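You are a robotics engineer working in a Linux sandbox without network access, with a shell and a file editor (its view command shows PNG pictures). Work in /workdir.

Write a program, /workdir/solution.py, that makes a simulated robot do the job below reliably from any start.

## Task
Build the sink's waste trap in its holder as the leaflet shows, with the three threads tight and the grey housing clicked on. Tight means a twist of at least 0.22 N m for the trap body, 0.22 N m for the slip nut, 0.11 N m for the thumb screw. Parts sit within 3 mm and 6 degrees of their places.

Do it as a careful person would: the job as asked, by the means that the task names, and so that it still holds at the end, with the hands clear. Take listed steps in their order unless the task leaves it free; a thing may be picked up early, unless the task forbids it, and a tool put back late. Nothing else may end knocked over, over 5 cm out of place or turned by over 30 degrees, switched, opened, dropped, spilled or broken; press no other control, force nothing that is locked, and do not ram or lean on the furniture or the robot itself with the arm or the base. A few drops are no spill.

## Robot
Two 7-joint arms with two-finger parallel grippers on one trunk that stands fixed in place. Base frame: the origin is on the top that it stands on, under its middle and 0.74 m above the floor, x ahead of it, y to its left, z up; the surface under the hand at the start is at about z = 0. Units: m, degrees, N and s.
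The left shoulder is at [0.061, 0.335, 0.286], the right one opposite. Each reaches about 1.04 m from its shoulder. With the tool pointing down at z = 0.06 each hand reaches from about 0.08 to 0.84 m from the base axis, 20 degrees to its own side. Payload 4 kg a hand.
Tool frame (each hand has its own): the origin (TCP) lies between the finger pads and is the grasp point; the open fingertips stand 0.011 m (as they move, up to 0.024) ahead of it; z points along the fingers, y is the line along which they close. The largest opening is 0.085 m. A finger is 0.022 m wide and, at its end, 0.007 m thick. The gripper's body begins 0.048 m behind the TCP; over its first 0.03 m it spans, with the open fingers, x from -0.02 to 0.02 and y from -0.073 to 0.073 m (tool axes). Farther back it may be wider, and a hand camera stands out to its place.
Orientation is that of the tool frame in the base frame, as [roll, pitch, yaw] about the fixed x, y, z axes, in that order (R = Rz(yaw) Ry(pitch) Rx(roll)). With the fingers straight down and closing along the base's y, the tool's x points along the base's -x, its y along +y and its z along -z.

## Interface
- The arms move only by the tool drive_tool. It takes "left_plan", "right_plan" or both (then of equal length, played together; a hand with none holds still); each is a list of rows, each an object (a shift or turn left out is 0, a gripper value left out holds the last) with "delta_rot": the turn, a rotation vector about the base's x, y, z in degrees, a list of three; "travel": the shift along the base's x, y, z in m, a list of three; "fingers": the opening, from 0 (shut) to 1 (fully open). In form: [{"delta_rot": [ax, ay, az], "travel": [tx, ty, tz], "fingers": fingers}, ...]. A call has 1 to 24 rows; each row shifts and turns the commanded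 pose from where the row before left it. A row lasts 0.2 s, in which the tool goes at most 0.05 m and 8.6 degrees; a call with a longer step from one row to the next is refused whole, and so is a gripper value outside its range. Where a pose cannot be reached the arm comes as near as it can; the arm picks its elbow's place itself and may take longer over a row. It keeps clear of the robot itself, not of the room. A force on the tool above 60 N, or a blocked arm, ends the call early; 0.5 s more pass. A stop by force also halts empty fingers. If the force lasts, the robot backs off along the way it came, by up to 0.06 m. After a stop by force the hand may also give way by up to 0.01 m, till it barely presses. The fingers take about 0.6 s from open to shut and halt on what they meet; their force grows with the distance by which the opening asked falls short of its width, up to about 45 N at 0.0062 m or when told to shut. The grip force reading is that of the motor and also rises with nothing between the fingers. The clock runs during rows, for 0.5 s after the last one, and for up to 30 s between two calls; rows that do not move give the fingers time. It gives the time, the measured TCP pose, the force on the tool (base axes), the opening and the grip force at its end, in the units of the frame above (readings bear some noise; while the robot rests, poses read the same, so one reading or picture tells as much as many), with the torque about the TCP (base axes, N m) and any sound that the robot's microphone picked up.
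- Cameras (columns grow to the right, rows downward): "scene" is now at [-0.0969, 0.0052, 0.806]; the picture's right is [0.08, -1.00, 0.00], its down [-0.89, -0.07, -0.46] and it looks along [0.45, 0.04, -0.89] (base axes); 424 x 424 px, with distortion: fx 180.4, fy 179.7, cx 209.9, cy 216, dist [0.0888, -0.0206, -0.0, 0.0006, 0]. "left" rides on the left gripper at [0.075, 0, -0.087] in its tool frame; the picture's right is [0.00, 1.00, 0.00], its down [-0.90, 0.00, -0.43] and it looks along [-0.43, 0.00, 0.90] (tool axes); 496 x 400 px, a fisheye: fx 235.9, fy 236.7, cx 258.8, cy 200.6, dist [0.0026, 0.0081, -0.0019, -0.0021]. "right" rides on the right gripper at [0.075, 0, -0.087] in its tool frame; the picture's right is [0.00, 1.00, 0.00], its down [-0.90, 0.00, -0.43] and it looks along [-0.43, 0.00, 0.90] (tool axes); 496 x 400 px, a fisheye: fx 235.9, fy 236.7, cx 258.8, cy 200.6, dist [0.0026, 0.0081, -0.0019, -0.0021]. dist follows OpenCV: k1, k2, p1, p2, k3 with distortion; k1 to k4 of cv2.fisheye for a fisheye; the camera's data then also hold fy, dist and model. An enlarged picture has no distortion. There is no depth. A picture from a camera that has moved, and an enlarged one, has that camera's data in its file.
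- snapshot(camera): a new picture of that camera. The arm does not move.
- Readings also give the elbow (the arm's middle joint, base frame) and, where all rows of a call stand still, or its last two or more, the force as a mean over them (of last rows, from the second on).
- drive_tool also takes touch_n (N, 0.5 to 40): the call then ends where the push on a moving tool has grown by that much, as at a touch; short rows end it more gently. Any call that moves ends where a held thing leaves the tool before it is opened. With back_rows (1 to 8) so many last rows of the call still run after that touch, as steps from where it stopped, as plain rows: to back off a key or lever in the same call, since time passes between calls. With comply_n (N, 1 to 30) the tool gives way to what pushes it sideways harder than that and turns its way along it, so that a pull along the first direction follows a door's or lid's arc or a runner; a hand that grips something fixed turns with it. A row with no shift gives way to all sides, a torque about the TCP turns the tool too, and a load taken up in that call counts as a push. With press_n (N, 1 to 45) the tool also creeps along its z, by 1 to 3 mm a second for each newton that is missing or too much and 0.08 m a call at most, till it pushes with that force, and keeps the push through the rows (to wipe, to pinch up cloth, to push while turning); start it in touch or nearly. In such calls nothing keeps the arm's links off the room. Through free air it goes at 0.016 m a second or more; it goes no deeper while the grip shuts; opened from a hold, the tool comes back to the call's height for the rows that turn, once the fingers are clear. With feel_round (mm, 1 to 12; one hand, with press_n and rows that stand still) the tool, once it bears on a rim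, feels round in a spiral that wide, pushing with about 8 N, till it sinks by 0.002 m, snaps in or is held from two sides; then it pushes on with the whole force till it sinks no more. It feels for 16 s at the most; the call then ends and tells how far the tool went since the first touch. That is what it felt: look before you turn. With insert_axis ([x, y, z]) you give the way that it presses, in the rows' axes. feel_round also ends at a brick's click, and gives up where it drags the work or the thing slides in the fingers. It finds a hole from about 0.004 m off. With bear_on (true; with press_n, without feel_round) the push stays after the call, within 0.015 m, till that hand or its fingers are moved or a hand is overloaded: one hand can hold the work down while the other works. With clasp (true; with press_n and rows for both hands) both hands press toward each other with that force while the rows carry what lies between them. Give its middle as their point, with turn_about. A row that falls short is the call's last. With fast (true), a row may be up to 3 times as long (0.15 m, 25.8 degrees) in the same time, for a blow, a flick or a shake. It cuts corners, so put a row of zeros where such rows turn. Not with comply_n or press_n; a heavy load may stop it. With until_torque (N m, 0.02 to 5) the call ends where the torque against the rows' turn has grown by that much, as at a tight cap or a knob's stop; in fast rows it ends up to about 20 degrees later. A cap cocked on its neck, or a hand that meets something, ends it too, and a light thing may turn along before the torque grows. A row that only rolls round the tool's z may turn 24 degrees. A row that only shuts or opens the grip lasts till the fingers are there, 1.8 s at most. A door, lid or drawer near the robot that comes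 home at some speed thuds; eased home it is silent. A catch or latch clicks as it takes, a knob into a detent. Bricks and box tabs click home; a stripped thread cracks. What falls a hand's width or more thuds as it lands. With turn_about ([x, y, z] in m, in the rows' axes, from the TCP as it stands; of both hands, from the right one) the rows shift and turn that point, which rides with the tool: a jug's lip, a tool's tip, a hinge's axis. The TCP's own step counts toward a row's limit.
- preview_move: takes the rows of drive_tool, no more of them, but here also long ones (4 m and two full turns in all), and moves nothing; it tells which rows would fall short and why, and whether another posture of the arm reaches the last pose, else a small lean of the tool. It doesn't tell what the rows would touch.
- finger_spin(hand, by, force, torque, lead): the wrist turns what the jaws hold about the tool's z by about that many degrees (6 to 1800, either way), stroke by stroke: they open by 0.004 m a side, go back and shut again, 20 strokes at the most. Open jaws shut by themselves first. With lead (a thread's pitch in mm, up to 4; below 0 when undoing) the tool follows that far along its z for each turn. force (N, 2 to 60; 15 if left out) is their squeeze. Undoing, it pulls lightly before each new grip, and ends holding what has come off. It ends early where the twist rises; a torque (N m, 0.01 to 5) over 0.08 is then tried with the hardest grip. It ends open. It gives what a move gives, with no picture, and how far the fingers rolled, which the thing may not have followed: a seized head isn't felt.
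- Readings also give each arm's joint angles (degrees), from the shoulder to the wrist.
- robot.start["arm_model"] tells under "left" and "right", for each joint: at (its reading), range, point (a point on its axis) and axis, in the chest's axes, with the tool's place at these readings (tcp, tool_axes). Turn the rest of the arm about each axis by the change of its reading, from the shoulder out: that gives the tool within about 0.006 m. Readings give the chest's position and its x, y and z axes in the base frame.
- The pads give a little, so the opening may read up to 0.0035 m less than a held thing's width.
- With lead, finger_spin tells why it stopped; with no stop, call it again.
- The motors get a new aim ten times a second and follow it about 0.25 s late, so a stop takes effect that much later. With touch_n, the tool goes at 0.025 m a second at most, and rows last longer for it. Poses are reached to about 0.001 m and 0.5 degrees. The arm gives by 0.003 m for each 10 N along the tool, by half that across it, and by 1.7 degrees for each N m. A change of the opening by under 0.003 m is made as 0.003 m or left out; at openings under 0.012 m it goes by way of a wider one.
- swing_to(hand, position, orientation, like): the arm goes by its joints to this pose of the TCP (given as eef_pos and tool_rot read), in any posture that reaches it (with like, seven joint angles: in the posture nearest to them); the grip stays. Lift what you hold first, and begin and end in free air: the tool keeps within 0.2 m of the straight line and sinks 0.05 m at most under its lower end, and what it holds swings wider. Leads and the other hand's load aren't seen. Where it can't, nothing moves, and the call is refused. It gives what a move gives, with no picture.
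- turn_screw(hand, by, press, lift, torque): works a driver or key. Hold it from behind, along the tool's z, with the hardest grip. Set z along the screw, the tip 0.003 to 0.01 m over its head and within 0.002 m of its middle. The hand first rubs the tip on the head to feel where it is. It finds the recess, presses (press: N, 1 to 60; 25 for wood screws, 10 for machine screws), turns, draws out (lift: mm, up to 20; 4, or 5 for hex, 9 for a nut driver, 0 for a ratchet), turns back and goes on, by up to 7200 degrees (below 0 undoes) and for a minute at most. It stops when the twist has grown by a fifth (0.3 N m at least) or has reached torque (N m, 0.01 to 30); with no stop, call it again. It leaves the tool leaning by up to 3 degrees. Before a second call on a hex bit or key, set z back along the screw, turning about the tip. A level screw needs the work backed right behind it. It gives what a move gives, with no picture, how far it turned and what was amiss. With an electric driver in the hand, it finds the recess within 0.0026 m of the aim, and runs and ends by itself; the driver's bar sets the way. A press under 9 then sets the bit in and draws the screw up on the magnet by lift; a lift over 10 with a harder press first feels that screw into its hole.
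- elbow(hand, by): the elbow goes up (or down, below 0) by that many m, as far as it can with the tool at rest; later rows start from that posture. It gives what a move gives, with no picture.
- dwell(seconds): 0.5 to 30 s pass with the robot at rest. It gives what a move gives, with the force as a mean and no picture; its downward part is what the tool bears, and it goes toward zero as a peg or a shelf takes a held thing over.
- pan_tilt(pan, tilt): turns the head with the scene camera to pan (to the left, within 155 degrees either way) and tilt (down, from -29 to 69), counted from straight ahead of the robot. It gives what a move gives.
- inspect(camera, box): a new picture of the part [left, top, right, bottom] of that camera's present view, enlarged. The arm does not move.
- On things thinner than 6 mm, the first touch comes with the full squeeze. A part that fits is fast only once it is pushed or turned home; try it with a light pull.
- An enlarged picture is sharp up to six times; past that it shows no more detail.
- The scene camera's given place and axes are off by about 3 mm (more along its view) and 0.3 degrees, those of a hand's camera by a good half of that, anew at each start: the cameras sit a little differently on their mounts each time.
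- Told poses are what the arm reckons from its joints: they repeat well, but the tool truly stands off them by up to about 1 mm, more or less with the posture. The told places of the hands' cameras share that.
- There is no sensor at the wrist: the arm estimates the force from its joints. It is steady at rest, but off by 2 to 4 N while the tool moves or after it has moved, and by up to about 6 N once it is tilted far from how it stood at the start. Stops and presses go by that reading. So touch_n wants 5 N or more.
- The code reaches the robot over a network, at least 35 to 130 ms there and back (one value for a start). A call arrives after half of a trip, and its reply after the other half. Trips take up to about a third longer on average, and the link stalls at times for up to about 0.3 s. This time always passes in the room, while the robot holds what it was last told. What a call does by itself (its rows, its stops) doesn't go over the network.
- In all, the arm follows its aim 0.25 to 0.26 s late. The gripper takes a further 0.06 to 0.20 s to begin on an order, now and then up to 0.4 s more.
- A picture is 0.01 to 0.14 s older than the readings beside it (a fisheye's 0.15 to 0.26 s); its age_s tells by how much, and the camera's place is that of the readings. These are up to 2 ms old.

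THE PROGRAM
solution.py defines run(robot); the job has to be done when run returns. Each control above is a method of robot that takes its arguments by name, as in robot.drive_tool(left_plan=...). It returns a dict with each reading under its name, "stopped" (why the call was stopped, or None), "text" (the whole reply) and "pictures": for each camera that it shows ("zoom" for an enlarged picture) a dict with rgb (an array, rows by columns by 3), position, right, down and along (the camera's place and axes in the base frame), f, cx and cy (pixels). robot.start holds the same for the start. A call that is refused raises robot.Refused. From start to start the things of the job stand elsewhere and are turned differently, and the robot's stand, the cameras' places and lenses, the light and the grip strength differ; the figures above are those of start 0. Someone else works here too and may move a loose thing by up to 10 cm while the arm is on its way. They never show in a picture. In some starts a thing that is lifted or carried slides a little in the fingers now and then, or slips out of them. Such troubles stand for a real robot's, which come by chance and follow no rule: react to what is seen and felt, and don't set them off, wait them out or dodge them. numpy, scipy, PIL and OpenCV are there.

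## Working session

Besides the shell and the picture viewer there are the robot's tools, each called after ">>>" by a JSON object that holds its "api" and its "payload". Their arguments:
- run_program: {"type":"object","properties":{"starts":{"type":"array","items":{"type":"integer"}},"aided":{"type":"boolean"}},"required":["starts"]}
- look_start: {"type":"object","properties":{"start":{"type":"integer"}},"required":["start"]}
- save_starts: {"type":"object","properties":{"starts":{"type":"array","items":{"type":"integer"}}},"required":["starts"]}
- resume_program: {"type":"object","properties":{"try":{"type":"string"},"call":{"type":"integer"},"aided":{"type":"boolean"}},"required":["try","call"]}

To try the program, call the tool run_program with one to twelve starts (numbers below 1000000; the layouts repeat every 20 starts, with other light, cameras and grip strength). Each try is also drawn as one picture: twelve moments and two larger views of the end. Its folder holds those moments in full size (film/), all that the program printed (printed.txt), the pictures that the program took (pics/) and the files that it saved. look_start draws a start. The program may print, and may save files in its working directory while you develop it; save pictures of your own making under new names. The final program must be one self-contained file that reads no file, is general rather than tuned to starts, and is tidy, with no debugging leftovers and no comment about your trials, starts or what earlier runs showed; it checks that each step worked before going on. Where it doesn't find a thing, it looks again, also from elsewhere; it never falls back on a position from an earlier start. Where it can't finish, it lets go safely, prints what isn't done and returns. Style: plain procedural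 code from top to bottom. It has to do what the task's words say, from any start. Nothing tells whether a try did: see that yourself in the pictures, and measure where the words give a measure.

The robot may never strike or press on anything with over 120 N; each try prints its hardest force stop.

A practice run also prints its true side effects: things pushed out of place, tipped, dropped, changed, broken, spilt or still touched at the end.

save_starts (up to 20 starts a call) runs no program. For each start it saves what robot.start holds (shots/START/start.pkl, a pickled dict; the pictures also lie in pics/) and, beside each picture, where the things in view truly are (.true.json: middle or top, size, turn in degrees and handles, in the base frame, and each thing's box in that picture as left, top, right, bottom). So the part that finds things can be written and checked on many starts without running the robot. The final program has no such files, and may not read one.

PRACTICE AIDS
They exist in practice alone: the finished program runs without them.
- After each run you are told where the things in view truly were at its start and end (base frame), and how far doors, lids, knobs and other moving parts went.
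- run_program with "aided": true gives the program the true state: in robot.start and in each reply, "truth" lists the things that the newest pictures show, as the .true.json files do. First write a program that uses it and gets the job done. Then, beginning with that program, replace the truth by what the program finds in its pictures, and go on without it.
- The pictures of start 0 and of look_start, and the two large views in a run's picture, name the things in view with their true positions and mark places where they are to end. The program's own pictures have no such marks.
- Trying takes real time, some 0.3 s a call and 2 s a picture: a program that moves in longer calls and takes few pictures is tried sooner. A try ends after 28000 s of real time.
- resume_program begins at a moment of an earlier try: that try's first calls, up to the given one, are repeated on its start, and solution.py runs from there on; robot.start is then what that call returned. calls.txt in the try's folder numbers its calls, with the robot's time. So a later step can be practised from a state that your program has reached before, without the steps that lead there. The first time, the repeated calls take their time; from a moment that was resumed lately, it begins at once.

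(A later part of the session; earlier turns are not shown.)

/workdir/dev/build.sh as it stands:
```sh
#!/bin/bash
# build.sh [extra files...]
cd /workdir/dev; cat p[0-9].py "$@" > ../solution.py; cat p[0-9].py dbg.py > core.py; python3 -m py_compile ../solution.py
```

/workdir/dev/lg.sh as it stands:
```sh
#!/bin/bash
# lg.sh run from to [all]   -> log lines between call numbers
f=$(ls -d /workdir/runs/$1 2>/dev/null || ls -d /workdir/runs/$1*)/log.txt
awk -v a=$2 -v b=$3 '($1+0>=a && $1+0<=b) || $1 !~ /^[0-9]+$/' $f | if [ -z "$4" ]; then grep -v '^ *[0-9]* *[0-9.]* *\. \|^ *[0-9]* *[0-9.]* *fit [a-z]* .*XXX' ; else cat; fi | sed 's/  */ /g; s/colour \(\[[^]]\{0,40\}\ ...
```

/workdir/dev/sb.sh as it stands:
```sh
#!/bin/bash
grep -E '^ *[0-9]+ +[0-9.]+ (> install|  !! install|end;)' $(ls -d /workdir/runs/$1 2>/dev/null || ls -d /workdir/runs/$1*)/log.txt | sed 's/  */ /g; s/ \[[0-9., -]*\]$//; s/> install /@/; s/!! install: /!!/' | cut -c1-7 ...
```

View /workdir/runs/060_start26/film.png

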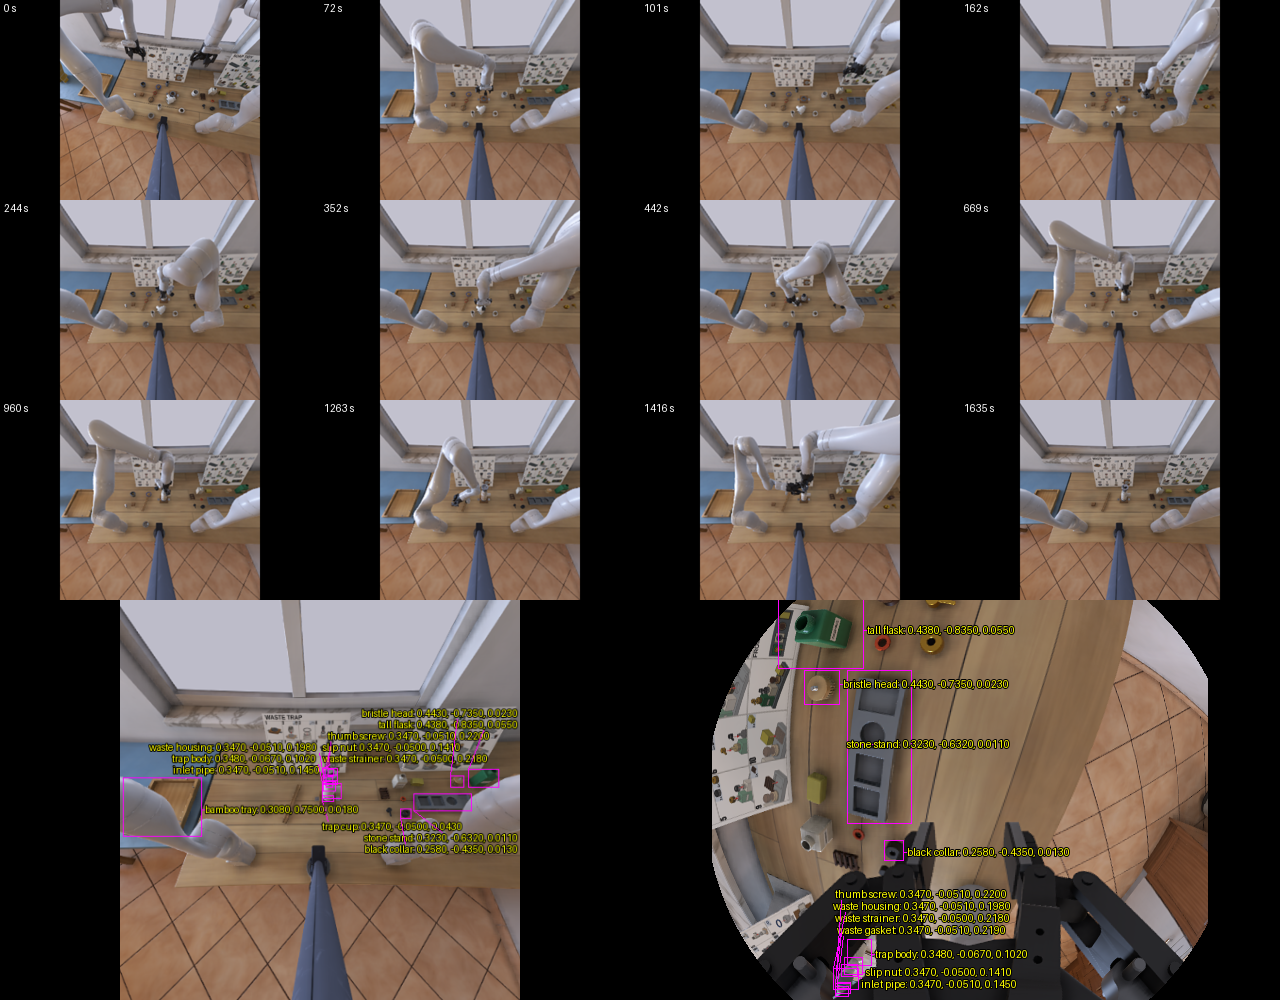

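```bash
cd /workdir; ls runs/060_start26 | head; ls runs/060_start26/pics | wc -l; du -sh runs; df -h /workdir | tail -1; sed -n 1,12p runs/060_start26/calls.txt
```

```text
calls.txt
film
film.png
pics
printed.txt
solution.py
202
11G	runs
/dev/vda        252G   13G   69G  16% /
1 1.5 s drive_tool
2 10.6 s swing_to
3 15.1 s swing_to
4 19.6 s swing_to
5 20.8 s pan_tilt
6 20.8 s snapshot
7 20.9 s inspect
8 21.0 s inspect
9 21.1 s inspect
10 21.2 s inspect
11 21.3 s inspect
12 21.3 s inspect
```

```bash
cd /workdir/dev; ./build.sh log.py
```

```text
(no output)
```

>>> {"api": "run_program", "payload": {"starts": [64,68,47,49,50,51,53,55,56,57], "aided": true}}

```text
start 64: the program ran to its end; ended at 1160 s after 499 calls; force stops 0; side effects: none; picture: runs/061_start64/film.png
truly, at the start (base frame, m): trap cup middle [0.075, -0.167, 0.031], turned 141.0 degrees; cup seal middle [0.24, 0.031, 0.011], turned -89.0 degrees; dip tube middle [0.22, -0.198, 0.03], turned 54.0 degrees; inlet pipe middle [0.254, 0.102, 0.048], turned 1.0 degrees; pipe washer middle [0.325, 0.033, 0.012], turned -89.0 degrees; waste gasket middle [0.41, 0.034, 0.011], turned -89.0 degrees; waste strainer middle [0.007, 0.117, 0.006], turned -80.0 degrees; trap body middle [0.39, -0.095, 0.026], turned 158.0 degrees; slip nut middle [0.156, -0.035, 0.012], turned -4.0 degrees; waste housing middle [0.398, 0.258, 0.023], turned -28.0 degrees; thumb screw middle [0.37, 0.156, 0.01], turned 129.0 degrees; trap leaflet middle [0.573, -0.015, 0.133], turned -89.0 degrees; seal rest middle [0.325, 0.033, 0.005], turned -89.0 degrees; soap grate middle [0.328, -0.405, 0.007], turned -86.0 degrees; short flask middle [0.388, -0.485, 0.04], turned -90.0 degrees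; screw block middle [0.238, 0.215, 0.011], turned -90.0 degrees
truly, at the end (base frame, m): trap cup middle [0.298, -0.1, 0.043], turned 148.0 degrees; cup seal middle [0.298, -0.1, 0.059], turned -89.0 degrees; inlet pipe middle [0.298, -0.1, 0.145], turned -2.0 degrees; waste gasket middle [0.298, -0.1, 0.219], turned -87.0 degrees; waste strainer middle [-0.041, 0.065, 0.006], turned 4.0 degrees; trap body middle [0.299, -0.117, 0.102], turned -88.0 degrees; slip nut middle [0.298, -0.1, 0.141], turned -33.0 degrees; waste housing middle [0.298, -0.1, 0.198], turned -28.0 degrees; thumb screw middle [0.37, 0.156, 0.01], turned 129.0 degrees; bamboo tray middle [0.258, 0.7, 0.018], turned -90.0 degrees; stone stand middle [0.273, -0.682, 0.011], turned -90.0 degrees; black collar middle [0.208, -0.485, 0.013], turned -90.0 degrees; bristle head middle [0.393, -0.785, 0.023], turned -90.0 degrees; neck seal middle [0.293, -0.495, 0.005], turned -90.0 degrees; soap block middle [0.393, -0.585, 0.014], turned -6.0 degrees; tall flask middle [0.388, -0.885, 0.055], turned -90.0 degrees
Setback: the arm was stopped: stopped (right hand): the held thing left the tool; the commanded pose is now the measured one.
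Setback: there is no clear way for the arm.
Setback: there is no clear way for the arm.
Setback: there is no clear way for the arm.
Setback: there is no clear way for the arm.
Setback: there is no clear way for the arm.
Setback: there is no clear way for the arm.
Setback: there is no clear way for the arm.
Not done: strainer, screw.

start 68: the program ran to its end; ended at 1731 s after 651 calls; force stops 0; side effects: none; picture: runs/061_start68/film.png
truly, at the start (base frame, m): trap cup middle [0.388, -0.333, 0.031], turned -18.0 degrees; cup seal middle [0.26, -0.022, 0.011], turned -96.0 degrees; dip tube middle [0.182, 0.019, 0.03], turned 5.0 degrees; inlet pipe middle [0.41, -0.108, 0.048], turned -109.0 degrees; pipe washer middle [0.345, -0.031, 0.012], turned -96.0 degrees; waste gasket middle [0.429, -0.04, 0.011], turned -96.0 degrees; waste strainer middle [0.196, 0.253, 0.006], turned 95.0 degrees; trap body middle [0.439, -0.218, 0.025], turned -76.0 degrees; slip nut middle [0.357, 0.056, 0.012], turned -80.0 degrees; waste housing middle [0.388, 0.219, 0.023], turned -114.0 degrees; thumb screw middle [0.072, 0.068, 0.01], turned 0.0 degrees; trap leaflet middle [0.617, -0.127, 0.133], turned -90.0 degrees; screw block middle [0.288, 0.165, 0.011], turned -90.0 degrees; seal rest middle [0.345, -0.031, 0.005], turned -96.0 degrees; soap grate middle [0.378, -0.455, 0.007], turned -86.0 degrees; short flask middle [0.438, -0.535, 0.04], turned -90.0 degrees
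truly, at the end (base frame, m): trap cup middle [0.348, -0.15, 0.043], turned -32.0 degrees; inlet pipe middle [0.348, -0.149, 0.145], turned -109.0 degrees; waste gasket middle [0.348, -0.149, 0.219], turned -95.0 degrees; waste strainer middle [0.348, -0.149, 0.218], turned 94.0 degrees; trap body middle [0.348, -0.166, 0.102], turned -91.0 degrees; slip nut middle [0.348, -0.15, 0.141], turned -99.0 degrees; waste housing middle [0.348, -0.149, 0.198], turned -109.0 degrees; thumb screw middle [0.348, -0.149, 0.22], turned 111.0 degrees; bamboo tray middle [0.308, 0.65, 0.018], turned -90.0 degrees; stone stand middle [0.323, -0.732, 0.011], turned -90.0 degrees; black collar middle [0.258, -0.535, 0.013], turned -90.0 degrees; neck seal middle [0.343, -0.545, 0.005], turned -90.0 degrees; black pump head middle [0.265, -0.46, 0.009], turned -90.0 degrees; soap block middle [0.443, -0.635, 0.014], turned -6.0 degrees; short flask middle [0.438, -0.535, 0.04], turned -90.0 degrees; bristle head middle [0.443, -0.835, 0.023], turned -90.0 degrees
Setback: the fingers did not get hold of the screw.
Setback: something is in the way under the screw.
The trap is built, tight and clicked on.

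start 47: the program ran to its end; ended at 1451 s after 555 calls; force stops 0; side effects: none; picture: runs/061_start47/film.png
truly, at the start (base frame, m): trap cup middle [0.244, 0.009, 0.031], turned 47.0 degrees; cup seal middle [0.29, 0.271, 0.011], turned -101.0 degrees; dip tube middle [0.475, 0.157, 0.03], turned 108.0 degrees; inlet pipe middle [0.229, 0.097, 0.048], turned 114.0 degrees; pipe washer middle [0.373, 0.254, 0.012], turned -101.0 degrees; waste gasket middle [0.457, 0.237, 0.011], turned -101.0 degrees; waste strainer middle [0.158, 0.426, 0.006], turned 103.0 degrees; trap body middle [0.415, -0.035, 0.025], turned 66.0 degrees; slip nut middle [0.383, 0.392, 0.012], turned -174.0 degrees; waste housing middle [0.178, 0.294, 0.023], turned 179.0 degrees; thumb screw middle [0.2, 0.152, 0.01], turned 7.0 degrees; screw block middle [0.288, 0.465, 0.011], turned -90.0 degrees; soap grate middle [0.378, -0.155, 0.007], turned -86.0 degrees; trap leaflet middle [0.622, 0.21, 0.133], turned -90.0 degrees; seal rest middle [0.373, 0.254, 0.005], turned -101.0 degrees; black pump head middle [0.264, -0.16, 0.009], turned -90.0 degrees
truly, at the end (base frame, m): trap cup middle [0.348, 0.15, 0.043], turned 29.0 degrees; cup seal middle [0.348, 0.15, 0.059], turned -99.0 degrees; dip tube middle [0.347, 0.15, 0.067], turned 109.0 degrees; inlet pipe middle [0.347, 0.151, 0.145], turned 116.0 degrees; pipe washer middle [0.347, 0.151, 0.146], turned -96.0 degrees; waste gasket middle [0.348, 0.151, 0.219], turned -101.0 degrees; waste strainer middle [0.348, 0.152, 0.218], turned 104.0 degrees; trap body middle [0.349, 0.134, 0.102], turned -87.0 degrees; slip nut middle [0.348, 0.15, 0.141], turned 172.0 degrees; waste housing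 middle [0.347, 0.151, 0.198], turned 180.0 degrees; thumb screw middle [0.347, 0.151, 0.22], turned -157.0 degrees; long pump tube middle [0.408, -0.764, 0.07], turned -90.0 degrees; short pump tube middle [0.408, -0.816, 0.085], turned -90.0 degrees; pump block middle [0.408, -0.79, 0.047], turned -90.0 degrees; tall flask middle [0.438, -0.635, 0.055], turned -90.0 degrees; screw block middle [0.288, 0.465, 0.011], turned -90.0 degrees
The trap is built, tight and clicked on.

start 49: the program ran to its end; ended at 1557 s after 600 calls; force stops 0; side effects: none; picture: runs/061_start49/film.png
truly, at the start (base frame, m): trap cup middle [0.366, -0.213, 0.031], turned 77.0 degrees; cup seal middle [0.217, 0.101, 0.011], turned -83.0 degrees; dip tube middle [0.459, -0.24, 0.03], turned 144.0 degrees; inlet pipe middle [0.283, 0.358, 0.048], turned 35.0 degrees; pipe washer middle [0.301, 0.111, 0.012], turned -83.0 degrees; waste gasket middle [0.385, 0.122, 0.011], turned -83.0 degrees; waste strainer middle [0.219, -0.075, 0.006], turned -167.0 degrees; trap body middle [0.425, -0.063, 0.028], turned -147.0 degrees; slip nut middle [0.382, 0.278, 0.012], turned 44.0 degrees; waste housing middle [0.141, 0.256, 0.023], turned -70.0 degrees; thumb screw middle [0.256, 0.027, 0.01], turned 102.0 degrees; soap grate middle [0.378, -0.355, 0.007], turned -86.0 degrees; short flask middle [0.438, -0.435, 0.04], turned -90.0 degrees; trap leaflet middle [0.619, 0.024, 0.133], turned -90.0 degrees; seal rest middle [0.301, 0.111, 0.005], turned -83.0 degrees; screw block middle [0.288, 0.265, 0.011], turned -90.0 degrees
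truly, at the end (base frame, m): trap cup middle [0.348, -0.05, 0.043], turned 89.0 degrees; cup seal middle [0.348, -0.049, 0.059], turned -76.0 degrees; dip tube middle [0.349, -0.05, 0.067], turned 139.0 degrees; inlet pipe middle [0.349, -0.05, 0.145], turned 35.0 degrees; pipe washer middle [0.349, -0.05, 0.146], turned -79.0 degrees; waste gasket middle [0.349, -0.05, 0.219], turned -79.0 degrees; waste strainer middle [0.35, -0.05, 0.218], turned -166.0 degrees; trap body middle [0.347, -0.067, 0.102], turned -95.0 degrees; slip nut middle [0.348, -0.05, 0.141], turned 19.0 degrees; waste housing middle [0.349, -0.05, 0.198], turned -70.0 degrees; thumb screw middle [0.349, -0.05, 0.22], turned -47.0 degrees; bamboo tray middle [0.308, 0.75, 0.018], turned -90.0 degrees; stone stand middle [0.323, -0.632, 0.011], turned -90.0 degrees; black collar middle [0.258, -0.435, 0.013], turned -90.0 degrees; tall flask middle [0.438, -0.835, 0.055], turned -90.0 degrees; bristle head middle [0.443, -0.735, 0.023], turned -90.0 degrees
The trap is built, tight and clicked on.

start 50: the program ran to its end; ended at 2476 s after 912 calls; force stops 0; side effects: trap gasket on the floor; picture: runs/061_start50/film.png
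truly, at the start (base frame, m): trap cup middle [0.186, -0.285, 0.031], turned -53.0 degrees; cup seal middle [0.163, 0.065, 0.011], turned -88.0 degrees; dip tube middle [0.448, -0.054, 0.03], turned -62.0 degrees; inlet pipe middle [0.241, 0.152, 0.048], turned -127.0 degrees; pipe washer middle [0.248, 0.068, 0.012], turned -88.0 degrees; waste gasket middle [0.333, 0.071, 0.011], turned -88.0 degrees; waste strainer middle [0.193, -0.155, 0.006], turned -20.0 degrees; trap body middle [0.361, -0.203, 0.025], turned 89.0 degrees; slip nut middle [0.415, 0.302, 0.012], turned -33.0 degrees; waste housing middle [0.19, -0.06, 0.023], turned 169.0 degrees; thumb screw middle [0.431, 0.214, 0.01], turned -146.0 degrees; trap leaflet middle [0.604, 0.001, 0.133], turned -89.0 degrees; screw block middle [0.288, 0.265, 0.011], turned -90.0 degrees; soap grate middle [0.378, -0.355, 0.007], turned -86.0 degrees; seal rest middle [0.248, 0.068, 0.005], turned -88.0 degrees; black pump head middle [0.264, -0.36, 0.009], turned -90.0 degrees
truly, at the end (base frame, m): trap cup middle [0.348, -0.05, 0.043], turned -32.0 degrees; cup seal middle [0.348, -0.051, 0.059], turned -89.0 degrees; inlet pipe middle [0.348, -0.05, 0.145], turned -129.0 degrees; waste strainer middle [0.193, -0.155, 0.006], turned -20.0 degrees; trap body middle [0.349, -0.067, 0.102], turned -88.0 degrees; slip nut middle [0.348, -0.05, 0.141], turned -55.0 degrees; waste housing middle [0.348, -0.05, 0.198], turned 169.0 degrees; thumb screw middle [0.431, 0.214, 0.01], turned -146.0 degrees; bamboo tray middle [0.308, 0.75, 0.018], turned -90.0 degrees; stone stand middle [0.323, -0.632, 0.011], turned -90.0 degrees; black collar middle [0.258, -0.435, 0.013], turned -90.0 degrees; tall flask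 middle [0.438, -0.835, 0.055], turned -90.0 degrees; bristle head middle [0.443, -0.735, 0.023], turned -90.0 degrees; long pump tube middle [0.408, -0.964, 0.07], turned -90.0 degrees; neck seal middle [0.343, -0.445, 0.005], turned -90.0 degrees; soap block middle [0.443, -0.535, 0.014], turned -6.0 degrees
Setback: the arm was stopped: stopped (left hand): the held thing left the tool; the commanded pose is now the measured one.
Setback: the gasket is nowhere to be seen.
Setback: the gasket is not where it was seen.
Setback: the gasket is nowhere to be seen.
Setback: no hand can get at the gasket.
Setback: the gasket is not where it was seen.
Setback: no hand can get at the gasket.
Setback: the gasket is nowhere to be seen.
Not done: gasket, strainer, screw.

start 51: the program ran to its end; ended at 1769 s after 713 calls; force stops 0; side effects: none; picture: runs/061_start51/film.png
truly, at the start (base frame, m): trap cup middle [0.347, -0.194, 0.031], turned -60.0 degrees; cup seal middle [0.268, 0.083, 0.011], turned -75.0 degrees; dip tube middle [0.118, 0.0, 0.03], turned 35.0 degrees; inlet pipe middle [0.254, 0.009, 0.048], turned 143.0 degrees; pipe washer middle [0.35, 0.105, 0.012], turned -75.0 degrees; waste gasket middle [0.432, 0.127, 0.011], turned -75.0 degrees; waste strainer middle [0.166, 0.191, 0.006], turned 87.0 degrees; trap body middle [0.448, -0.052, 0.025], turned -156.0 degrees; slip nut middle [0.329, 0.196, 0.012], turned -78.0 degrees; waste housing middle [0.473, 0.352, 0.023], turned 33.0 degrees; thumb screw middle [0.212, 0.267, 0.01], turned -73.0 degrees; trap leaflet middle [0.624, 0.019, 0.133], turned -90.0 degrees; seal rest middle [0.35, 0.105, 0.005], turned -75.0 degrees; soap grate middle [0.378, -0.355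, 0.007], turned -86.0 degrees; screw block middle [0.288, 0.265, 0.011], turned -90.0 degrees; black pump head middle [0.264, -0.36, 0.009], turned -90.0 degrees
truly, at the end (base frame, m): trap cup middle [0.348, -0.05, 0.043], turned -90.0 degrees; cup seal middle [0.348, -0.05, 0.059], turned -79.0 degrees; inlet pipe middle [0.349, -0.051, 0.145], turned -164.0 degrees; waste gasket middle [0.349, -0.051, 0.219], turned -75.0 degrees; waste strainer middle [0.349, -0.051, 0.218], turned 87.0 degrees; trap body middle [0.348, -0.067, 0.102], turned -91.0 degrees; slip nut middle [0.348, -0.05, 0.141], turned -97.0 degrees; waste housing middle [0.349, -0.051, 0.198], turned 33.0 degrees; thumb screw middle [0.349, -0.051, 0.22], turned -115.0 degrees; bamboo tray middle [0.308, 0.75, 0.018], turned -90.0 degrees; stone stand middle [0.323, -0.632, 0.011], turned -90.0 degrees; black collar middle [0.258, -0.435, 0.013], turned -90.0 degrees; tall flask middle [0.438, -0.835, 0.055], turned -90.0 degrees; bristle head middle [0.443, -0.735, 0.023], turned -90.0 degrees; long pump tube middle [0.408, -0.964, 0.07], turned -90.0 degrees; neck seal middle [0.343, -0.445, 0.005], turned -90.0 degrees
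Setback: the arm was stopped: stopped (left hand): the held thing left the tool; the commanded pose is now the measured one.
Setback: the fingers did not get hold of the screw.
Setback: the arm was stopped: stopped (right hand): the held thing left the tool; the commanded pose is now the measured one.
The trap is built, tight and clicked on.

start 53: the program ran to its end; ended at 1491 s after 571 calls; force stops 0; side effects: none; picture: runs/061_start53/film.png
truly, at the start (base frame, m): trap cup middle [0.255, -0.2, 0.031], turned -12.0 degrees; cup seal middle [0.273, 0.098, 0.011], turned -83.0 degrees; dip tube middle [0.343, -0.261, 0.03], turned 4.0 degrees; inlet pipe middle [0.466, 0.257, 0.048], turned 33.0 degrees; pipe washer middle [0.358, 0.108, 0.012], turned -83.0 degrees; waste gasket middle [0.442, 0.118, 0.011], turned -83.0 degrees; waste strainer middle [0.185, 0.021, 0.006], turned 0.0 degrees; trap body middle [0.482, -0.011, 0.025], turned -84.0 degrees; slip nut middle [0.177, 0.323, 0.012], turned 40.0 degrees; waste housing middle [0.383, 0.271, 0.023], turned -66.0 degrees; thumb screw middle [0.275, 0.009, 0.01], turned -38.0 degrees; trap leaflet middle [0.622, 0.01, 0.133], turned -90.0 degrees; seal rest middle [0.358, 0.108, 0.005], turned -83.0 degrees; soap grate middle [0.378, -0.355, 0.007], turned -86.0 degrees; short flask middle [0.438, -0.435, 0.04], turned -90.0 degrees; screw block middle [0.288, 0.265, 0.011], turned -90.0 degrees
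truly, at the end (base frame, m): trap cup middle [0.348, -0.05, 0.043], turned 29.0 degrees; cup seal middle [0.347, -0.05, 0.059], turned -86.0 degrees; dip tube middle [0.349, -0.051, 0.067], turned 1.0 degrees; inlet pipe middle [0.348, -0.05, 0.145], turned 33.0 degrees; pipe washer middle [0.348, -0.05, 0.146], turned -79.0 degrees; waste gasket middle [0.348, -0.05, 0.219], turned -90.0 degrees; waste strainer middle [0.348, -0.05, 0.218], turned -5.0 degrees; trap body middle [0.349, -0.067, 0.102], turned -87.0 degrees; slip nut middle [0.348, -0.05, 0.141], turned 26.0 degrees; waste housing middle [0.348, -0.05, 0.198], turned -68.0 degrees; thumb screw middle [0.348, -0.05, 0.22], turned 149.0 degrees; bamboo tray middle [0.308, 0.75, 0.018], turned -90.0 degrees; stone stand middle [0.323, -0.632, 0.011], turned -90.0 degrees; black collar middle [0.258, -0.435, 0.013], turned -90.0 degrees; tall flask middle [0.438, -0.835, 0.055], turned -90.0 degrees; bristle head middle [0.443, -0.735, 0.023], turned -90.0 degrees
Setback: the fingers did not get hold of the tube.
The trap is built, tight and clicked on.

start 55: the program ran to its end; ended at 1411 s after 556 calls; force stops 0; side effects: none; picture: runs/061_start55/film.png
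truly, at the start (base frame, m): trap cup middle [0.176, 0.105, 0.031], turned -19.0 degrees; cup seal middle [0.301, 0.094, 0.011], turned -76.0 degrees; dip tube middle [0.418, -0.135, 0.03], turned -159.0 degrees; inlet pipe middle [0.471, 0.226, 0.048], turned -109.0 degrees; pipe washer middle [0.383, 0.114, 0.012], turned -76.0 degrees; waste gasket middle [0.466, 0.134, 0.011], turned -76.0 degrees; waste strainer middle [0.243, -0.01, 0.006], turned -3.0 degrees; trap body middle [0.26, -0.204, 0.025], turned 31.0 degrees; slip nut middle [0.09, 0.091, 0.012], turned -84.0 degrees; waste housing middle [0.456, 0.375, 0.023], turned 78.0 degrees; thumb screw middle [0.442, 0.037, 0.01], turned -132.0 degrees; seal rest middle [0.383, 0.114, 0.005], turned -76.0 degrees; trap leaflet middle [0.623, 0.008, 0.133], turned -91.0 degrees; screw block middle [0.288, 0.265, 0.011], turned -90.0 degrees; soap grate middle [0.378, -0.355, 0.007], turned -86.0 degrees; short flask middle [0.438, -0.435, 0.04], turned -90.0 degrees
truly, at the end (base frame, m): trap cup middle [0.348, -0.05, 0.043], turned -31.0 degrees; cup seal middle [0.348, -0.05, 0.059], turned -74.0 degrees; dip tube middle [0.347, -0.049, 0.067], turned -160.0 degrees; inlet pipe middle [0.348, -0.05, 0.145], turned -105.0 degrees; pipe washer middle [0.348, -0.05, 0.146], turned -79.0 degrees; waste gasket middle [0.347, -0.05, 0.219], turned -75.0 degrees; waste strainer middle [0.348, -0.051, 0.218], turned -3.0 degrees; trap body middle [0.347, -0.067, 0.102], turned -91.0 degrees; slip nut middle [0.348, -0.05, 0.141], turned -103.0 degrees; waste housing middle [0.348, -0.05, 0.198], turned 79.0 degrees; thumb screw middle [0.348, -0.05, 0.22], turned -74.0 degrees; bamboo tray middle [0.308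, 0.75, 0.018], turned -90.0 degrees; stone stand middle [0.323, -0.632, 0.011], turned -90.0 degrees; black collar middle [0.258, -0.435, 0.013], turned -90.0 degrees; tall flask middle [0.438, -0.835, 0.055], turned -90.0 degrees; bristle head middle [0.443, -0.735, 0.023], turned -90.0 degrees
The trap is built, tight and clicked on.

start 56: the program ran to its end; ended at 1456 s after 558 calls; force stops 0; side effects: none; picture: runs/061_start56/film.png
truly, at the start (base frame, m): trap cup middle [0.161, -0.209, 0.031], turned 56.0 degrees; cup seal middle [0.243, -0.027, 0.011], turned -86.0 degrees; dip tube middle [0.263, -0.312, 0.03], turned -175.0 degrees; inlet pipe middle [0.358, 0.107, 0.048], turned -133.0 degrees; pipe washer middle [0.328, -0.022, 0.012], turned -86.0 degrees; waste gasket middle [0.413, -0.016, 0.011], turned -86.0 degrees; waste strainer middle [0.411, 0.256, 0.006], turned -52.0 degrees; trap body middle [0.41, -0.349, 0.025], turned -105.0 degrees; slip nut middle [0.239, -0.121, 0.012], turned 5.0 degrees; waste housing middle [0.129, 0.156, 0.023], turned 8.0 degrees; thumb screw middle [0.307, 0.041, 0.01], turned 107.0 degrees; trap leaflet middle [0.625, -0.011, 0.133], turned -90.0 degrees; soap grate middle [0.378, -0.455, 0.007], turned -86.0 degrees; short flask middle [0.438, -0.535, 0.04], turned -90.0 degrees; black pump head middle [0.265, -0.46, 0.009], turned -90.0 degrees; neck seal middle [0.343, -0.545, 0.005], turned -90.0 degrees
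truly, at the end (base frame, m): trap cup middle [0.348, -0.15, 0.043], turned 87.0 degrees; cup seal middle [0.348, -0.149, 0.059], turned -88.0 degrees; dip tube middle [0.348, -0.15, 0.067], turned -176.0 degrees; inlet pipe middle [0.348, -0.15, 0.145], turned -139.0 degrees; pipe washer middle [0.348, -0.15, 0.146], turned -95.0 degrees; waste gasket middle [0.348, -0.15, 0.219], turned -95.0 degrees; waste strainer middle [0.348, -0.151, 0.218], turned -59.0 degrees; trap body middle [0.347, -0.167, 0.102], turned -94.0 degrees; slip nut middle [0.348, -0.15, 0.141], turned 4.0 degrees; waste housing middle [0.348, -0.15, 0.198], turned 2.0 degrees; thumb screw middle [0.348, -0.15, 0.22], turned -15.0 degrees; bamboo tray middle [0.308, 0.65, 0.018], turned -90.0 degrees; stone stand middle [0.323, -0.732, 0.011], turned -90.0 degrees; black collar middle [0.258, -0.535, 0.013], turned -90.0 degrees; neck seal middle [0.343, -0.545, 0.005], turned -90.0 degrees; black pump head middle [0.265, -0.46, 0.009], turned -90.0 degrees
The trap is built, tight and clicked on.

start 57: the program ran to its end; ended at 1446 s after 561 calls; force stops 0; side effects: none; picture: runs/061_start57/film.png
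truly, at the start (base frame, m): trap cup middle [0.232, -0.179, 0.031], turned 161.0 degrees; cup seal middle [0.278, -0.015, 0.011], turned -90.0 degrees; dip tube middle [0.454, -0.158, 0.03], turned 89.0 degrees; inlet pipe middle [0.469, -0.101, 0.048], turned 180.0 degrees; pipe washer middle [0.363, -0.015, 0.012], turned -90.0 degrees; waste gasket middle [0.448, -0.015, 0.011], turned -90.0 degrees; waste strainer middle [0.142, 0.013, 0.006], turned -177.0 degrees; trap body middle [0.454, -0.333, 0.025], turned 32.0 degrees; slip nut middle [0.407, 0.066, 0.012], turned 98.0 degrees; waste housing middle [0.457, 0.212, 0.023], turned -11.0 degrees; thumb screw middle [0.364, 0.165, 0.01], turned -166.0 degrees; trap leaflet middle [0.622, -0.09, 0.133], turned -90.0 degrees; soap grate middle [0.378, -0.455, 0.007], turned -86.0 degrees; screw block middle [0.288, 0.165, 0.011], turned -90.0 degrees; seal rest middle [0.363, -0.015, 0.005], turned -90.0 degrees; short flask middle [0.438, -0.535, 0.04], turned -90.0 degrees
truly, at the end (base frame, m): trap cup middle [0.348, -0.15, 0.043], turned -152.0 degrees; cup seal middle [0.348, -0.15, 0.059], turned -90.0 degrees; dip tube middle [0.349, -0.15, 0.067], turned 87.0 degrees; inlet pipe middle [0.349, -0.15, 0.145], turned 178.0 degrees; pipe washer middle [0.348, -0.15, 0.146], turned -91.0 degrees; waste gasket middle [0.348, -0.151, 0.219], turned -106.0 degrees; waste strainer middle [0.349, -0.15, 0.218], turned -178.0 degrees; trap body middle [0.347, -0.167, 0.102], turned -93.0 degrees; slip nut middle [0.348, -0.15, 0.141], turned 74.0 degrees; waste housing middle [0.349, -0.15, 0.198], turned -11.0 degrees; thumb screw middle [0.349, -0.15, 0.22], turned -165.0 degrees; bamboo tray middle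 [0.308, 0.65, 0.018], turned -90.0 degrees; stone stand middle [0.323, -0.732, 0.011], turned -90.0 degrees; black collar middle [0.258, -0.535, 0.013], turned -90.0 degrees; neck seal middle [0.343, -0.545, 0.005], turned -90.0 degrees; black pump head middle [0.264, -0.46, 0.009], turned -90.0 degrees
Setback: the arm was stopped: stopped (left hand): the held thing left the tool; the commanded pose is now the measured one.
The trap is built, tight and clicked on.
```

```bash
cd /workdir/dev; for s in 64 68 50 51 53 57; do echo "== $s"; ./sb.sh 061_start$s; done; grep -h "held thing left" ../runs/0[45][0-9]_*/log.txt ../runs/06*/log.txt | grep ' \. ' | sed 's/  */ /g' | cut -c1-140
```

```text
== 64
57@cup;87@seal;119@tube;144@body;230@pipe;258@washer;293@nut;341@housing;381@gasket;410@strainer;424 !!the arm was stopped: stopped (right hand): the held thing;426@strainer;491 !!there is no clear way for the arm;491@strainer;492 !!there is no clear way for the arm;492@strainer;495 !!there is no clear way for the arm;495@strainer;496 !!there is no clear way for the arm;496@strainer;497 !!there is no clear way for the arm;497@strainer;498 !!there is no clear way for the arm;498@strainer;499 !!there is no clear way for the arm;499 end; real 870 cpu 145;
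== 68
61@cup;95@seal;130@tube;157@body;284@pipe;313@washer;342@nut;388@housing;427@gasket;459@strainer;484@screw;528 !!the fingers did not get hold of the screw;530@screw;564 !!something is in the way under the screw;566@screw;651 end; real 1255 cpu 162;
== 50
56@cup;90@seal;119@tube;148@body;220@pipe;246@washer;290@nut;330@housing;367@gasket;379 !!the arm was stopped: stopped (left hand): the held thing;381@gasket;461 !!the gasket is nowhere to be seen;461@gasket;531 !!the gasket is not where it was seen;533@gasket;612 !!the gasket is nowhere to be seen;612@gasket;686 !!no hand can get at the gasket;686@gasket;755 !!the gasket is not where it was seen;757@gasket;831 !!no hand can get at the gasket;831@gasket;910 !!the gasket is nowhere to be seen;912 end; real 1406 cpu 324;
== 51
54@cup;114@seal;164@tube;194@body;250@pipe;267 !!the arm was stopped: stopped (left hand): the held thing;269@pipe;343@washer;373@nut;419@housing;454@gasket;488@strainer;518@screw;565 !!the fingers did not get hold of the screw;567@screw;594 !!the arm was stopped: stopped (right hand): the held thin;596@screw;713 end; real 1261 cpu 146;
== 53
54@cup;86@seal;119@tube;129 !!the fingers did not get hold of the tube;131@tube;166@body;251@pipe;281@washer;314@nut;369@housing;407@gasket;438@strainer;472@screw;570 end; real 1217 cpu 115;
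== 57
56@cup;94@seal;122@tube;150@body;216@pipe;239@washer;268@nut;329@housing;366@gasket;378 !!the arm was stopped: stopped (left hand): the held thing;380@gasket;431@strainer;461@screw;561 end; real 1133 cpu 116;
 446 984.0 . swing_ l -> [358.0 -24.4 278.6] F[ 0. -0.8 1. ] w16.3 j7 18 STOP stopped (left hand): the held thing left the tool; the command
 461 1009.1 . drive_ r 2r -> [374.2 -49.6 252.3] F[ 0.4 0.4 -1.1] w0.0 j7 48 STOP stopped in row 2 (right hand): the held thing left the too
 291 622.7 . drive_ l 3r -> [361.4 124.5 226.4] F[ 2.3 -0.7 2.1] w0.0 j7 -72 STOP stopped in row 2 (left hand): the held thing left the tool
 362 733.9 . drive_ l 7r -> [489.1 267.7 92.2] F[1. 0.7 0.1] w0.0 j7 140 STOP stopped in row 7 (left hand): the held thing left the tool; th
 453 893.2 . swing_ l -> [318.6 -76.4 80.1] F[-0.8 0.4 1.4] w0.0 j7 115 STOP stopped (left hand): the held thing left the tool; the commande
 305 714.9 . swing_ l -> [416.1 56.3 184.9] F[-2. -2.3 1.6] w39.6 j7 52 STOP stopped (left hand): the held thing left the tool; the commande
 685 1390.5 . drive_ l 7r -> [424.8 169.1 85.6] F[-0.2 -1.1 -0.5] w9.5 j7 -21 STOP stopped in row 7 (left hand): the held thing left the too
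 123 246.4 . swing_ l -> [299.9 -167.6 147.1] F[7.2 1.5 1. ] w22.1 j7 100 STOP stopped (left hand): the held thing left the tool; the comman
 285 635.2 . swing_ r -> [178.1 89.8 65.4] F[ 0. 1.6 -0.4] w40.0 j7 -37 STOP stopped (right hand): the held thing left the tool; the command
 250 511.4 . swing_ r -> [338.5 268.1 287.8] F[ 1.1 0.7 -1.1] w22.4 j7 139 STOP stopped (right hand): the held thing left the tool; the comm
 591 1334.2 . swing_ r -> [308.9 35.2 178.2] F[-0.1 -0.1 -0.1] w0.0 j7 33 STOP stopped (right hand): the held thing left the tool; the comma
1000 2379.8 . swing_ r -> [172.6 221.2 85.5] F[-0.2 0. 0. ] w36.4 j7 -91 STOP stopped (right hand): the held thing left the tool; the comman
 302 698.5 . swing_ l -> [339.1 26.7 233.0] F[-0.5 2. 0.5] w0.0 j7 72 STOP stopped (left hand): the held thing left the tool; the commanded 
 478 1132.1 . drive_ r 7r -> [455.8 -38.8 82.8] F[0.2 0.7 0.1] w0.0 j7 52 STOP stopped in row 5 (right hand): the held thing left the tool; 
 73 172.9 . drive_ r 7r -> [296.9 -119.4 99.7] F[0.4 1.1 0.2] w46.1 j7 3 STOP stopped in row 7 (right hand): the held thing left the tool; t
 235 481.8 . drive_ r 7r -> [468.1 -229.8 146.4] F[-1.6 0.7 0. ] w30.0 j7 91 STOP stopped in row 7 (right hand): the held thing left the too
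 175 340.9 . swing_ l -> [262.9 -320.8 191.9] F[ 0.8 -0.6 0.3] w30.4 j7 101 STOP stopped (left hand): the held thing left the tool; the comm
 379 930.3 . swing_ l -> [321.1 62.6 192.5] F[-1. 0.4 1.8] w0.0 j7 59 STOP stopped (left hand): the held thing left the tool; the commanded 
 267 628.1 . swing_ l -> [280.4 -7.8 228.8] F[-2. 1.5 -0.5] w22.4 j7 93 STOP stopped (left hand): the held thing left the tool; the commande
 594 1351.8 . swing_ r -> [267.5 185.2 151.0] F[1.1 2.1 1.2] w9.7 j7 84 STOP stopped (right hand): the held thing left the tool; the command
 378 912.9 . swing_ l -> [423.7 -7.6 201.2] F[-0.1 0. 1.1] w0.0 j7 62 STOP stopped (left hand): the held thing left the tool; the commanded 
 424 984.7 . swing_ r -> [7.2 123.7 140.0] F[-3.4 -1. -1.5] w48.3 j7 -2 STOP stopped (right hand): the held thing left the tool; the command
```

```bash
cd /workdir/dev; W=200 ./lg.sh 061_start64 410 426 all; echo; W=170 ./lg.sh 061_start64 426 499 | head -90
```

```text
 410 948.5 . drive_ l 8r -> [272.6 -97.5 295.8] F[-1.2 0.7 -0.4] w16.6 j7 40
 410 948.5 fit2 gasket q=0.85 [297.2 -99.5 217.5] tilt 0.0 yaw 0 | TRUE [298.0 -100.0 219.0] tilt 0 yaw -87.0 z [217.0 222.0] err [-0.8 0.5 0.8]
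 410 948.5 fit2 gasket q=0.85 [297.2 -99.5 217.5] tilt 0.2 yaw 0 | TRUE [298.0 -100.0 219.0] tilt 0 yaw -87.0 z [217.0 222.0] err [-0.8 0.5 0.8]
 410 948.5 < look_in_trap [297.2 -99.5 217.5] tilt 0.2 yaw 0
 410 948.5 > install strainer
 410 948.5 > pick_up strainer right lean 0 w 58.8 room 17.7
 411 956.4 . drive_ r 1r f=76.8 -> [157.6 -693.8 309.0] F[-1.3 0.4 0.1] w77.4 j7 1 cpu 6.5
 412 960.3 . swing_ l -> [486.6 373.6 305.6] F[-0.1 0.8 -1.7] w16.6 j7 21
 413 964.0 . swing_ l -> [157.0 693.6 309.0] F[-1.2 0.8 -2. ] w16.6 j7 1
 414 968.0 . swing_ r -> [474.4 -278.2 192.8] F[-0.5 -2.1 -2.2] w77.4 j7 -2
 415 970.5 . swing_ r -> [334.9 6.7 138.1] F[-2.4 -1. -2.5] w77.4 j7 -4
 416 972.9 . swing_ r -> [9.0 115.8 96.9] F[-1.5 -2. -0.7] w77.4 j7 -6
 417 974.1 . drive_ r 3r -> [9.4 115.9 96.9] F[-1.3 -2.1 -0.5] w77.4 j7 -6
 417 974.1 > look_at right strainer
 418 974.1 . inspec - {'camera': 'right', 'box': [204, 138, 308, 241]}
 418 974.1 fit1 strainer q=0.81 [6.5 117.1 0.0] tilt 0.0 yaw 0 | TRUE [7.0 117.0 6.0] tilt 0 yaw -80.0 z [0.0 12.0] err [-0.5 0.1 0.1]
 418 974.1 < look_at [6.5 117.1 0.0] tilt 0.0 yaw 0 
 419 977.9 . drive_ r 15r {'touch_n': 10} -> [6.9 117.3 25.3] F[-1.6 -1.5 -1.5] w77.4 j7 -11
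 420 978.9 . drive_ r 2r {'touch_n': 7} -> [6.4 117.5 21.9] F[-1.4 -0.8 -1.6] w77.4 j7 -11
 421 980.1 . drive_ r 1r f=48.8 -> [6.3 117.6 22.1] F[-1.5 -0.8 -1.3] w57.9 j7 -11
 422 980.9 . drive_ r 1r -> [6.4 117.0 29.0] F[-1.5 -0.7 -3.2] w57.9 j7 -10
 423 982.9 . drive_ r 7r -> [5.9 117.6 82.2] F[-1.6 0.6 -0.9] w57.9 j7 -6
 423 982.9 > set_in strainer right lean 0 w 58.8 room 17.7
 423 982.9 > line_up strainer right lean 0 w 58.8 room 17.7
 424 984.7 . swing_ r -> [7.2 123.7 140.0] F[-3.4 -1. -1.5] w48.3 j7 -2 STOP stopped (right hand): the held thing left the tool; the commanded pose is now the measured one HEARD thud
 424 984.7 !! line_up: the arm was stopped: stopped (right hand): the held thing left the tool; the commanded pose is now the measured one 
 424 984.7 !! set_in: the arm was stopped: stopped (right hand): the held thing left the tool; the commanded pose is now the measured one 
 424 984.7 !! install: the arm was stopped: stopped (right hand): the held thing left the tool; the commanded pose is now the measured one 
 424 984.7 > withdraw 
 425 985.5 . drive_ r 1r f=48.3 -> [7.2 123.7 140.0] F[-3.4 -1. -1.5] w48.3 j7 -2
 426 988.4 . drive_ r 12r {'touch_n': 15} -> [7.3 123.7 200.7] F[-1. -2.2 -1.6] w48.6 j7 1
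 426 988.4 > install strainer
 426 988.4 > look_where_left strainer
 426 988.4 > search strainer
 426 988.4 > look_down 

 426 988.4 > install strainer
 426 988.4 > look_where_left strainer
 426 988.4 > search strainer
 426 988.4 > look_down 
 434 1006.8 found strainer [-41.9 65.0 12.1] tilt 180.0 yaw 180
 434 1006.8 missing []
 434 1006.8 > study strainer
 434 1006.8 > study strainer
 434 1006.8 > study strainer
 434 1006.8 > survey 
 446 1020.2 found strainer [-38.4 64.7 12.1] tilt 180.0 yaw 180
 446 1020.2 missing []
 446 1020.2 > study strainer
 446 1020.2 > study strainer
 446 1020.2 > study strainer
 446 1020.2 > look_down 
 450 1036.5 missing ['strainer']
 450 1036.5 > look_down 
 455 1053.2 missing ['strainer']
 455 1053.2 > study block
 461 1060.6 fit2 block q=0.76 [237.2 216.9 -1.8] tilt 4.4 yaw 1 | TRUE [238.0 215.0 11.0] tilt 0 yaw -90.0 z [0.0 22.0] err [-0.3 1.2 -1.9]
 461 1060.6 > study screw
 467 1067.5 fit2 screw q=0.55 [357.4 172.4 10.7] tilt 91.0 yaw 129 | TRUE [370.0 156.0 10.0] tilt 90 yaw 129.0 z [0.0 20.0] err [0.3 0.4 0.3]
 467 1067.5 > look_down 
 471 1074.4 missing ['strainer']
 471 1074.4 > look_down 
 477 1094.7 missing ['strainer']
 477 1094.7 > look_down 
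 481 1100.4 missing ['strainer']
 481 1100.4 > look_down 
 487 1119.2 found strainer [-42.6 64.9 12.1] tilt 180.0 yaw 180
 487 1119.2 missing []
 487 1119.2 > study strainer
 487 1119.2 > study strainer
 487 1119.2 > study strainer
 490 1128.5 fit1 strainer q=0.73 [-41.0 64.0 16.0] tilt 172.3 yaw -180 | TRUE [-41.0 65.0 6.0] tilt 180 yaw 4.0 z [0.0 12.0] err [-0.1 -0.2 4.0]
 490 1128.5 fit1 strainer q=0.72 [-40.9 64.0 16.0] tilt 172.3 yaw 173 | TRUE [-41.0 65.0 6.0] tilt 180 yaw 4.0 z [0.0 12.0] err [-0.1 -0.2 4.0]
 490 1128.5 fit1 strainer q=0.73 [-40.9 64.0 16.0] tilt 172.4 yaw 177 | TRUE [-41.0 65.0 6.0] tilt 180 yaw 4.0 z [0.0 12.0] err [-0.1 -0.2 4.0]
 490 1128.5 fit1 strainer q=0.73 [-41.0 64.0 16.0] tilt 172.3 yaw 178 | TRUE [-41.0 65.0 6.0] tilt 180 yaw 4.0 z [0.0 12.0] err [-0.1 -0.2 4.0]
 490 1128.5 > regrip strainer
 490 1128.5 > pick_up strainer left lean 129 w 58.8 room 10.6
 491 1134.0 !! pick_up: there is no clear way for the arm 
 491 1134.0 !! regrip: there is no clear way for the arm 
 491 1134.0 !! install: there is no clear way for the arm 
 491 1134.0 > withdraw 
 491 1134.0 > install strainer
 491 1134.0 > regrip strainer
 491 1134.0 > pick_up strainer left lean 129 w 58.8 room 10.6
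 492 1136.8 !! pick_up: there is no clear way for the arm 
 492 1136.8 !! regrip: there is no clear way for the arm 
 492 1136.8 !! install: there is no clear way for the arm 
 492 1136.8 > withdraw 
 492 1136.8 > install strainer
 492 1136.8 > regrip strainer
 492 1136.8 > pick_up strainer right lean 129 w 58.8 room 8.5
 495 1149.1 !! pick_up: there is no clear way for the arm 
 495 1149.1 !! regrip: there is no clear way for the arm 
 495 1149.1 !! install: there is no clear way for the arm 
 495 1149.1 > withdraw 
 495 1149.1 > install strainer
 495 1149.1 > regrip strainer
 495 1149.1 > pick_up strainer right lean 129 w 58.8 room 8.5
 496 1152.0 !! pick_up: there is no clear way for the arm 
 496 1152.0 !! regrip: there is no clear way for the arm 
 496 1152.0 !! install: there is no clear way for the arm 
 496 1152.0 > withdraw 
 496 1152.0 > install strainer
 496 1152.0 > regrip strainer
 496 1152.0 > pick_up strainer right lean 129 w 58.8 room 8.5
 497 1154.5 !! pick_up: there is no clear way for the arm 
 497 1154.5 !! regrip: there is no clear way for the arm 
 497 1154.5 !! install: there is no clear way for the arm 
 497 1154.5 > withdraw 
 497 1154.5 > install strainer
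 497 1154.5 > regrip strainer
 497 1154.5 > pick_up strainer right lean 129 w 58.8 room 8.5
 498 1157.3 !! pick_up: there is no clear way for the arm 
 498 1157.3 !! regrip: there is no clear way for the arm 
 498 1157.3 !! install: there is no clear way for the arm 
 498 1157.3 > withdraw 
 498 1157.3 > install strainer
 498 1157.3 > regrip strainer
 498 1157.3 > pick_up strainer left lean 129 w 58.8 room 10.6
 499 1160.0 !! pick_up: there is no clear way for the arm 
 499 1160.0 !! regrip: there is no clear way for the arm 
 499 1160.0 !! install: there is no clear way for the arm 
 499 1160.0 > withdraw 
 499 1160.0 > leave_off 
 499 1160.0 end; real 870 cpu 145
```

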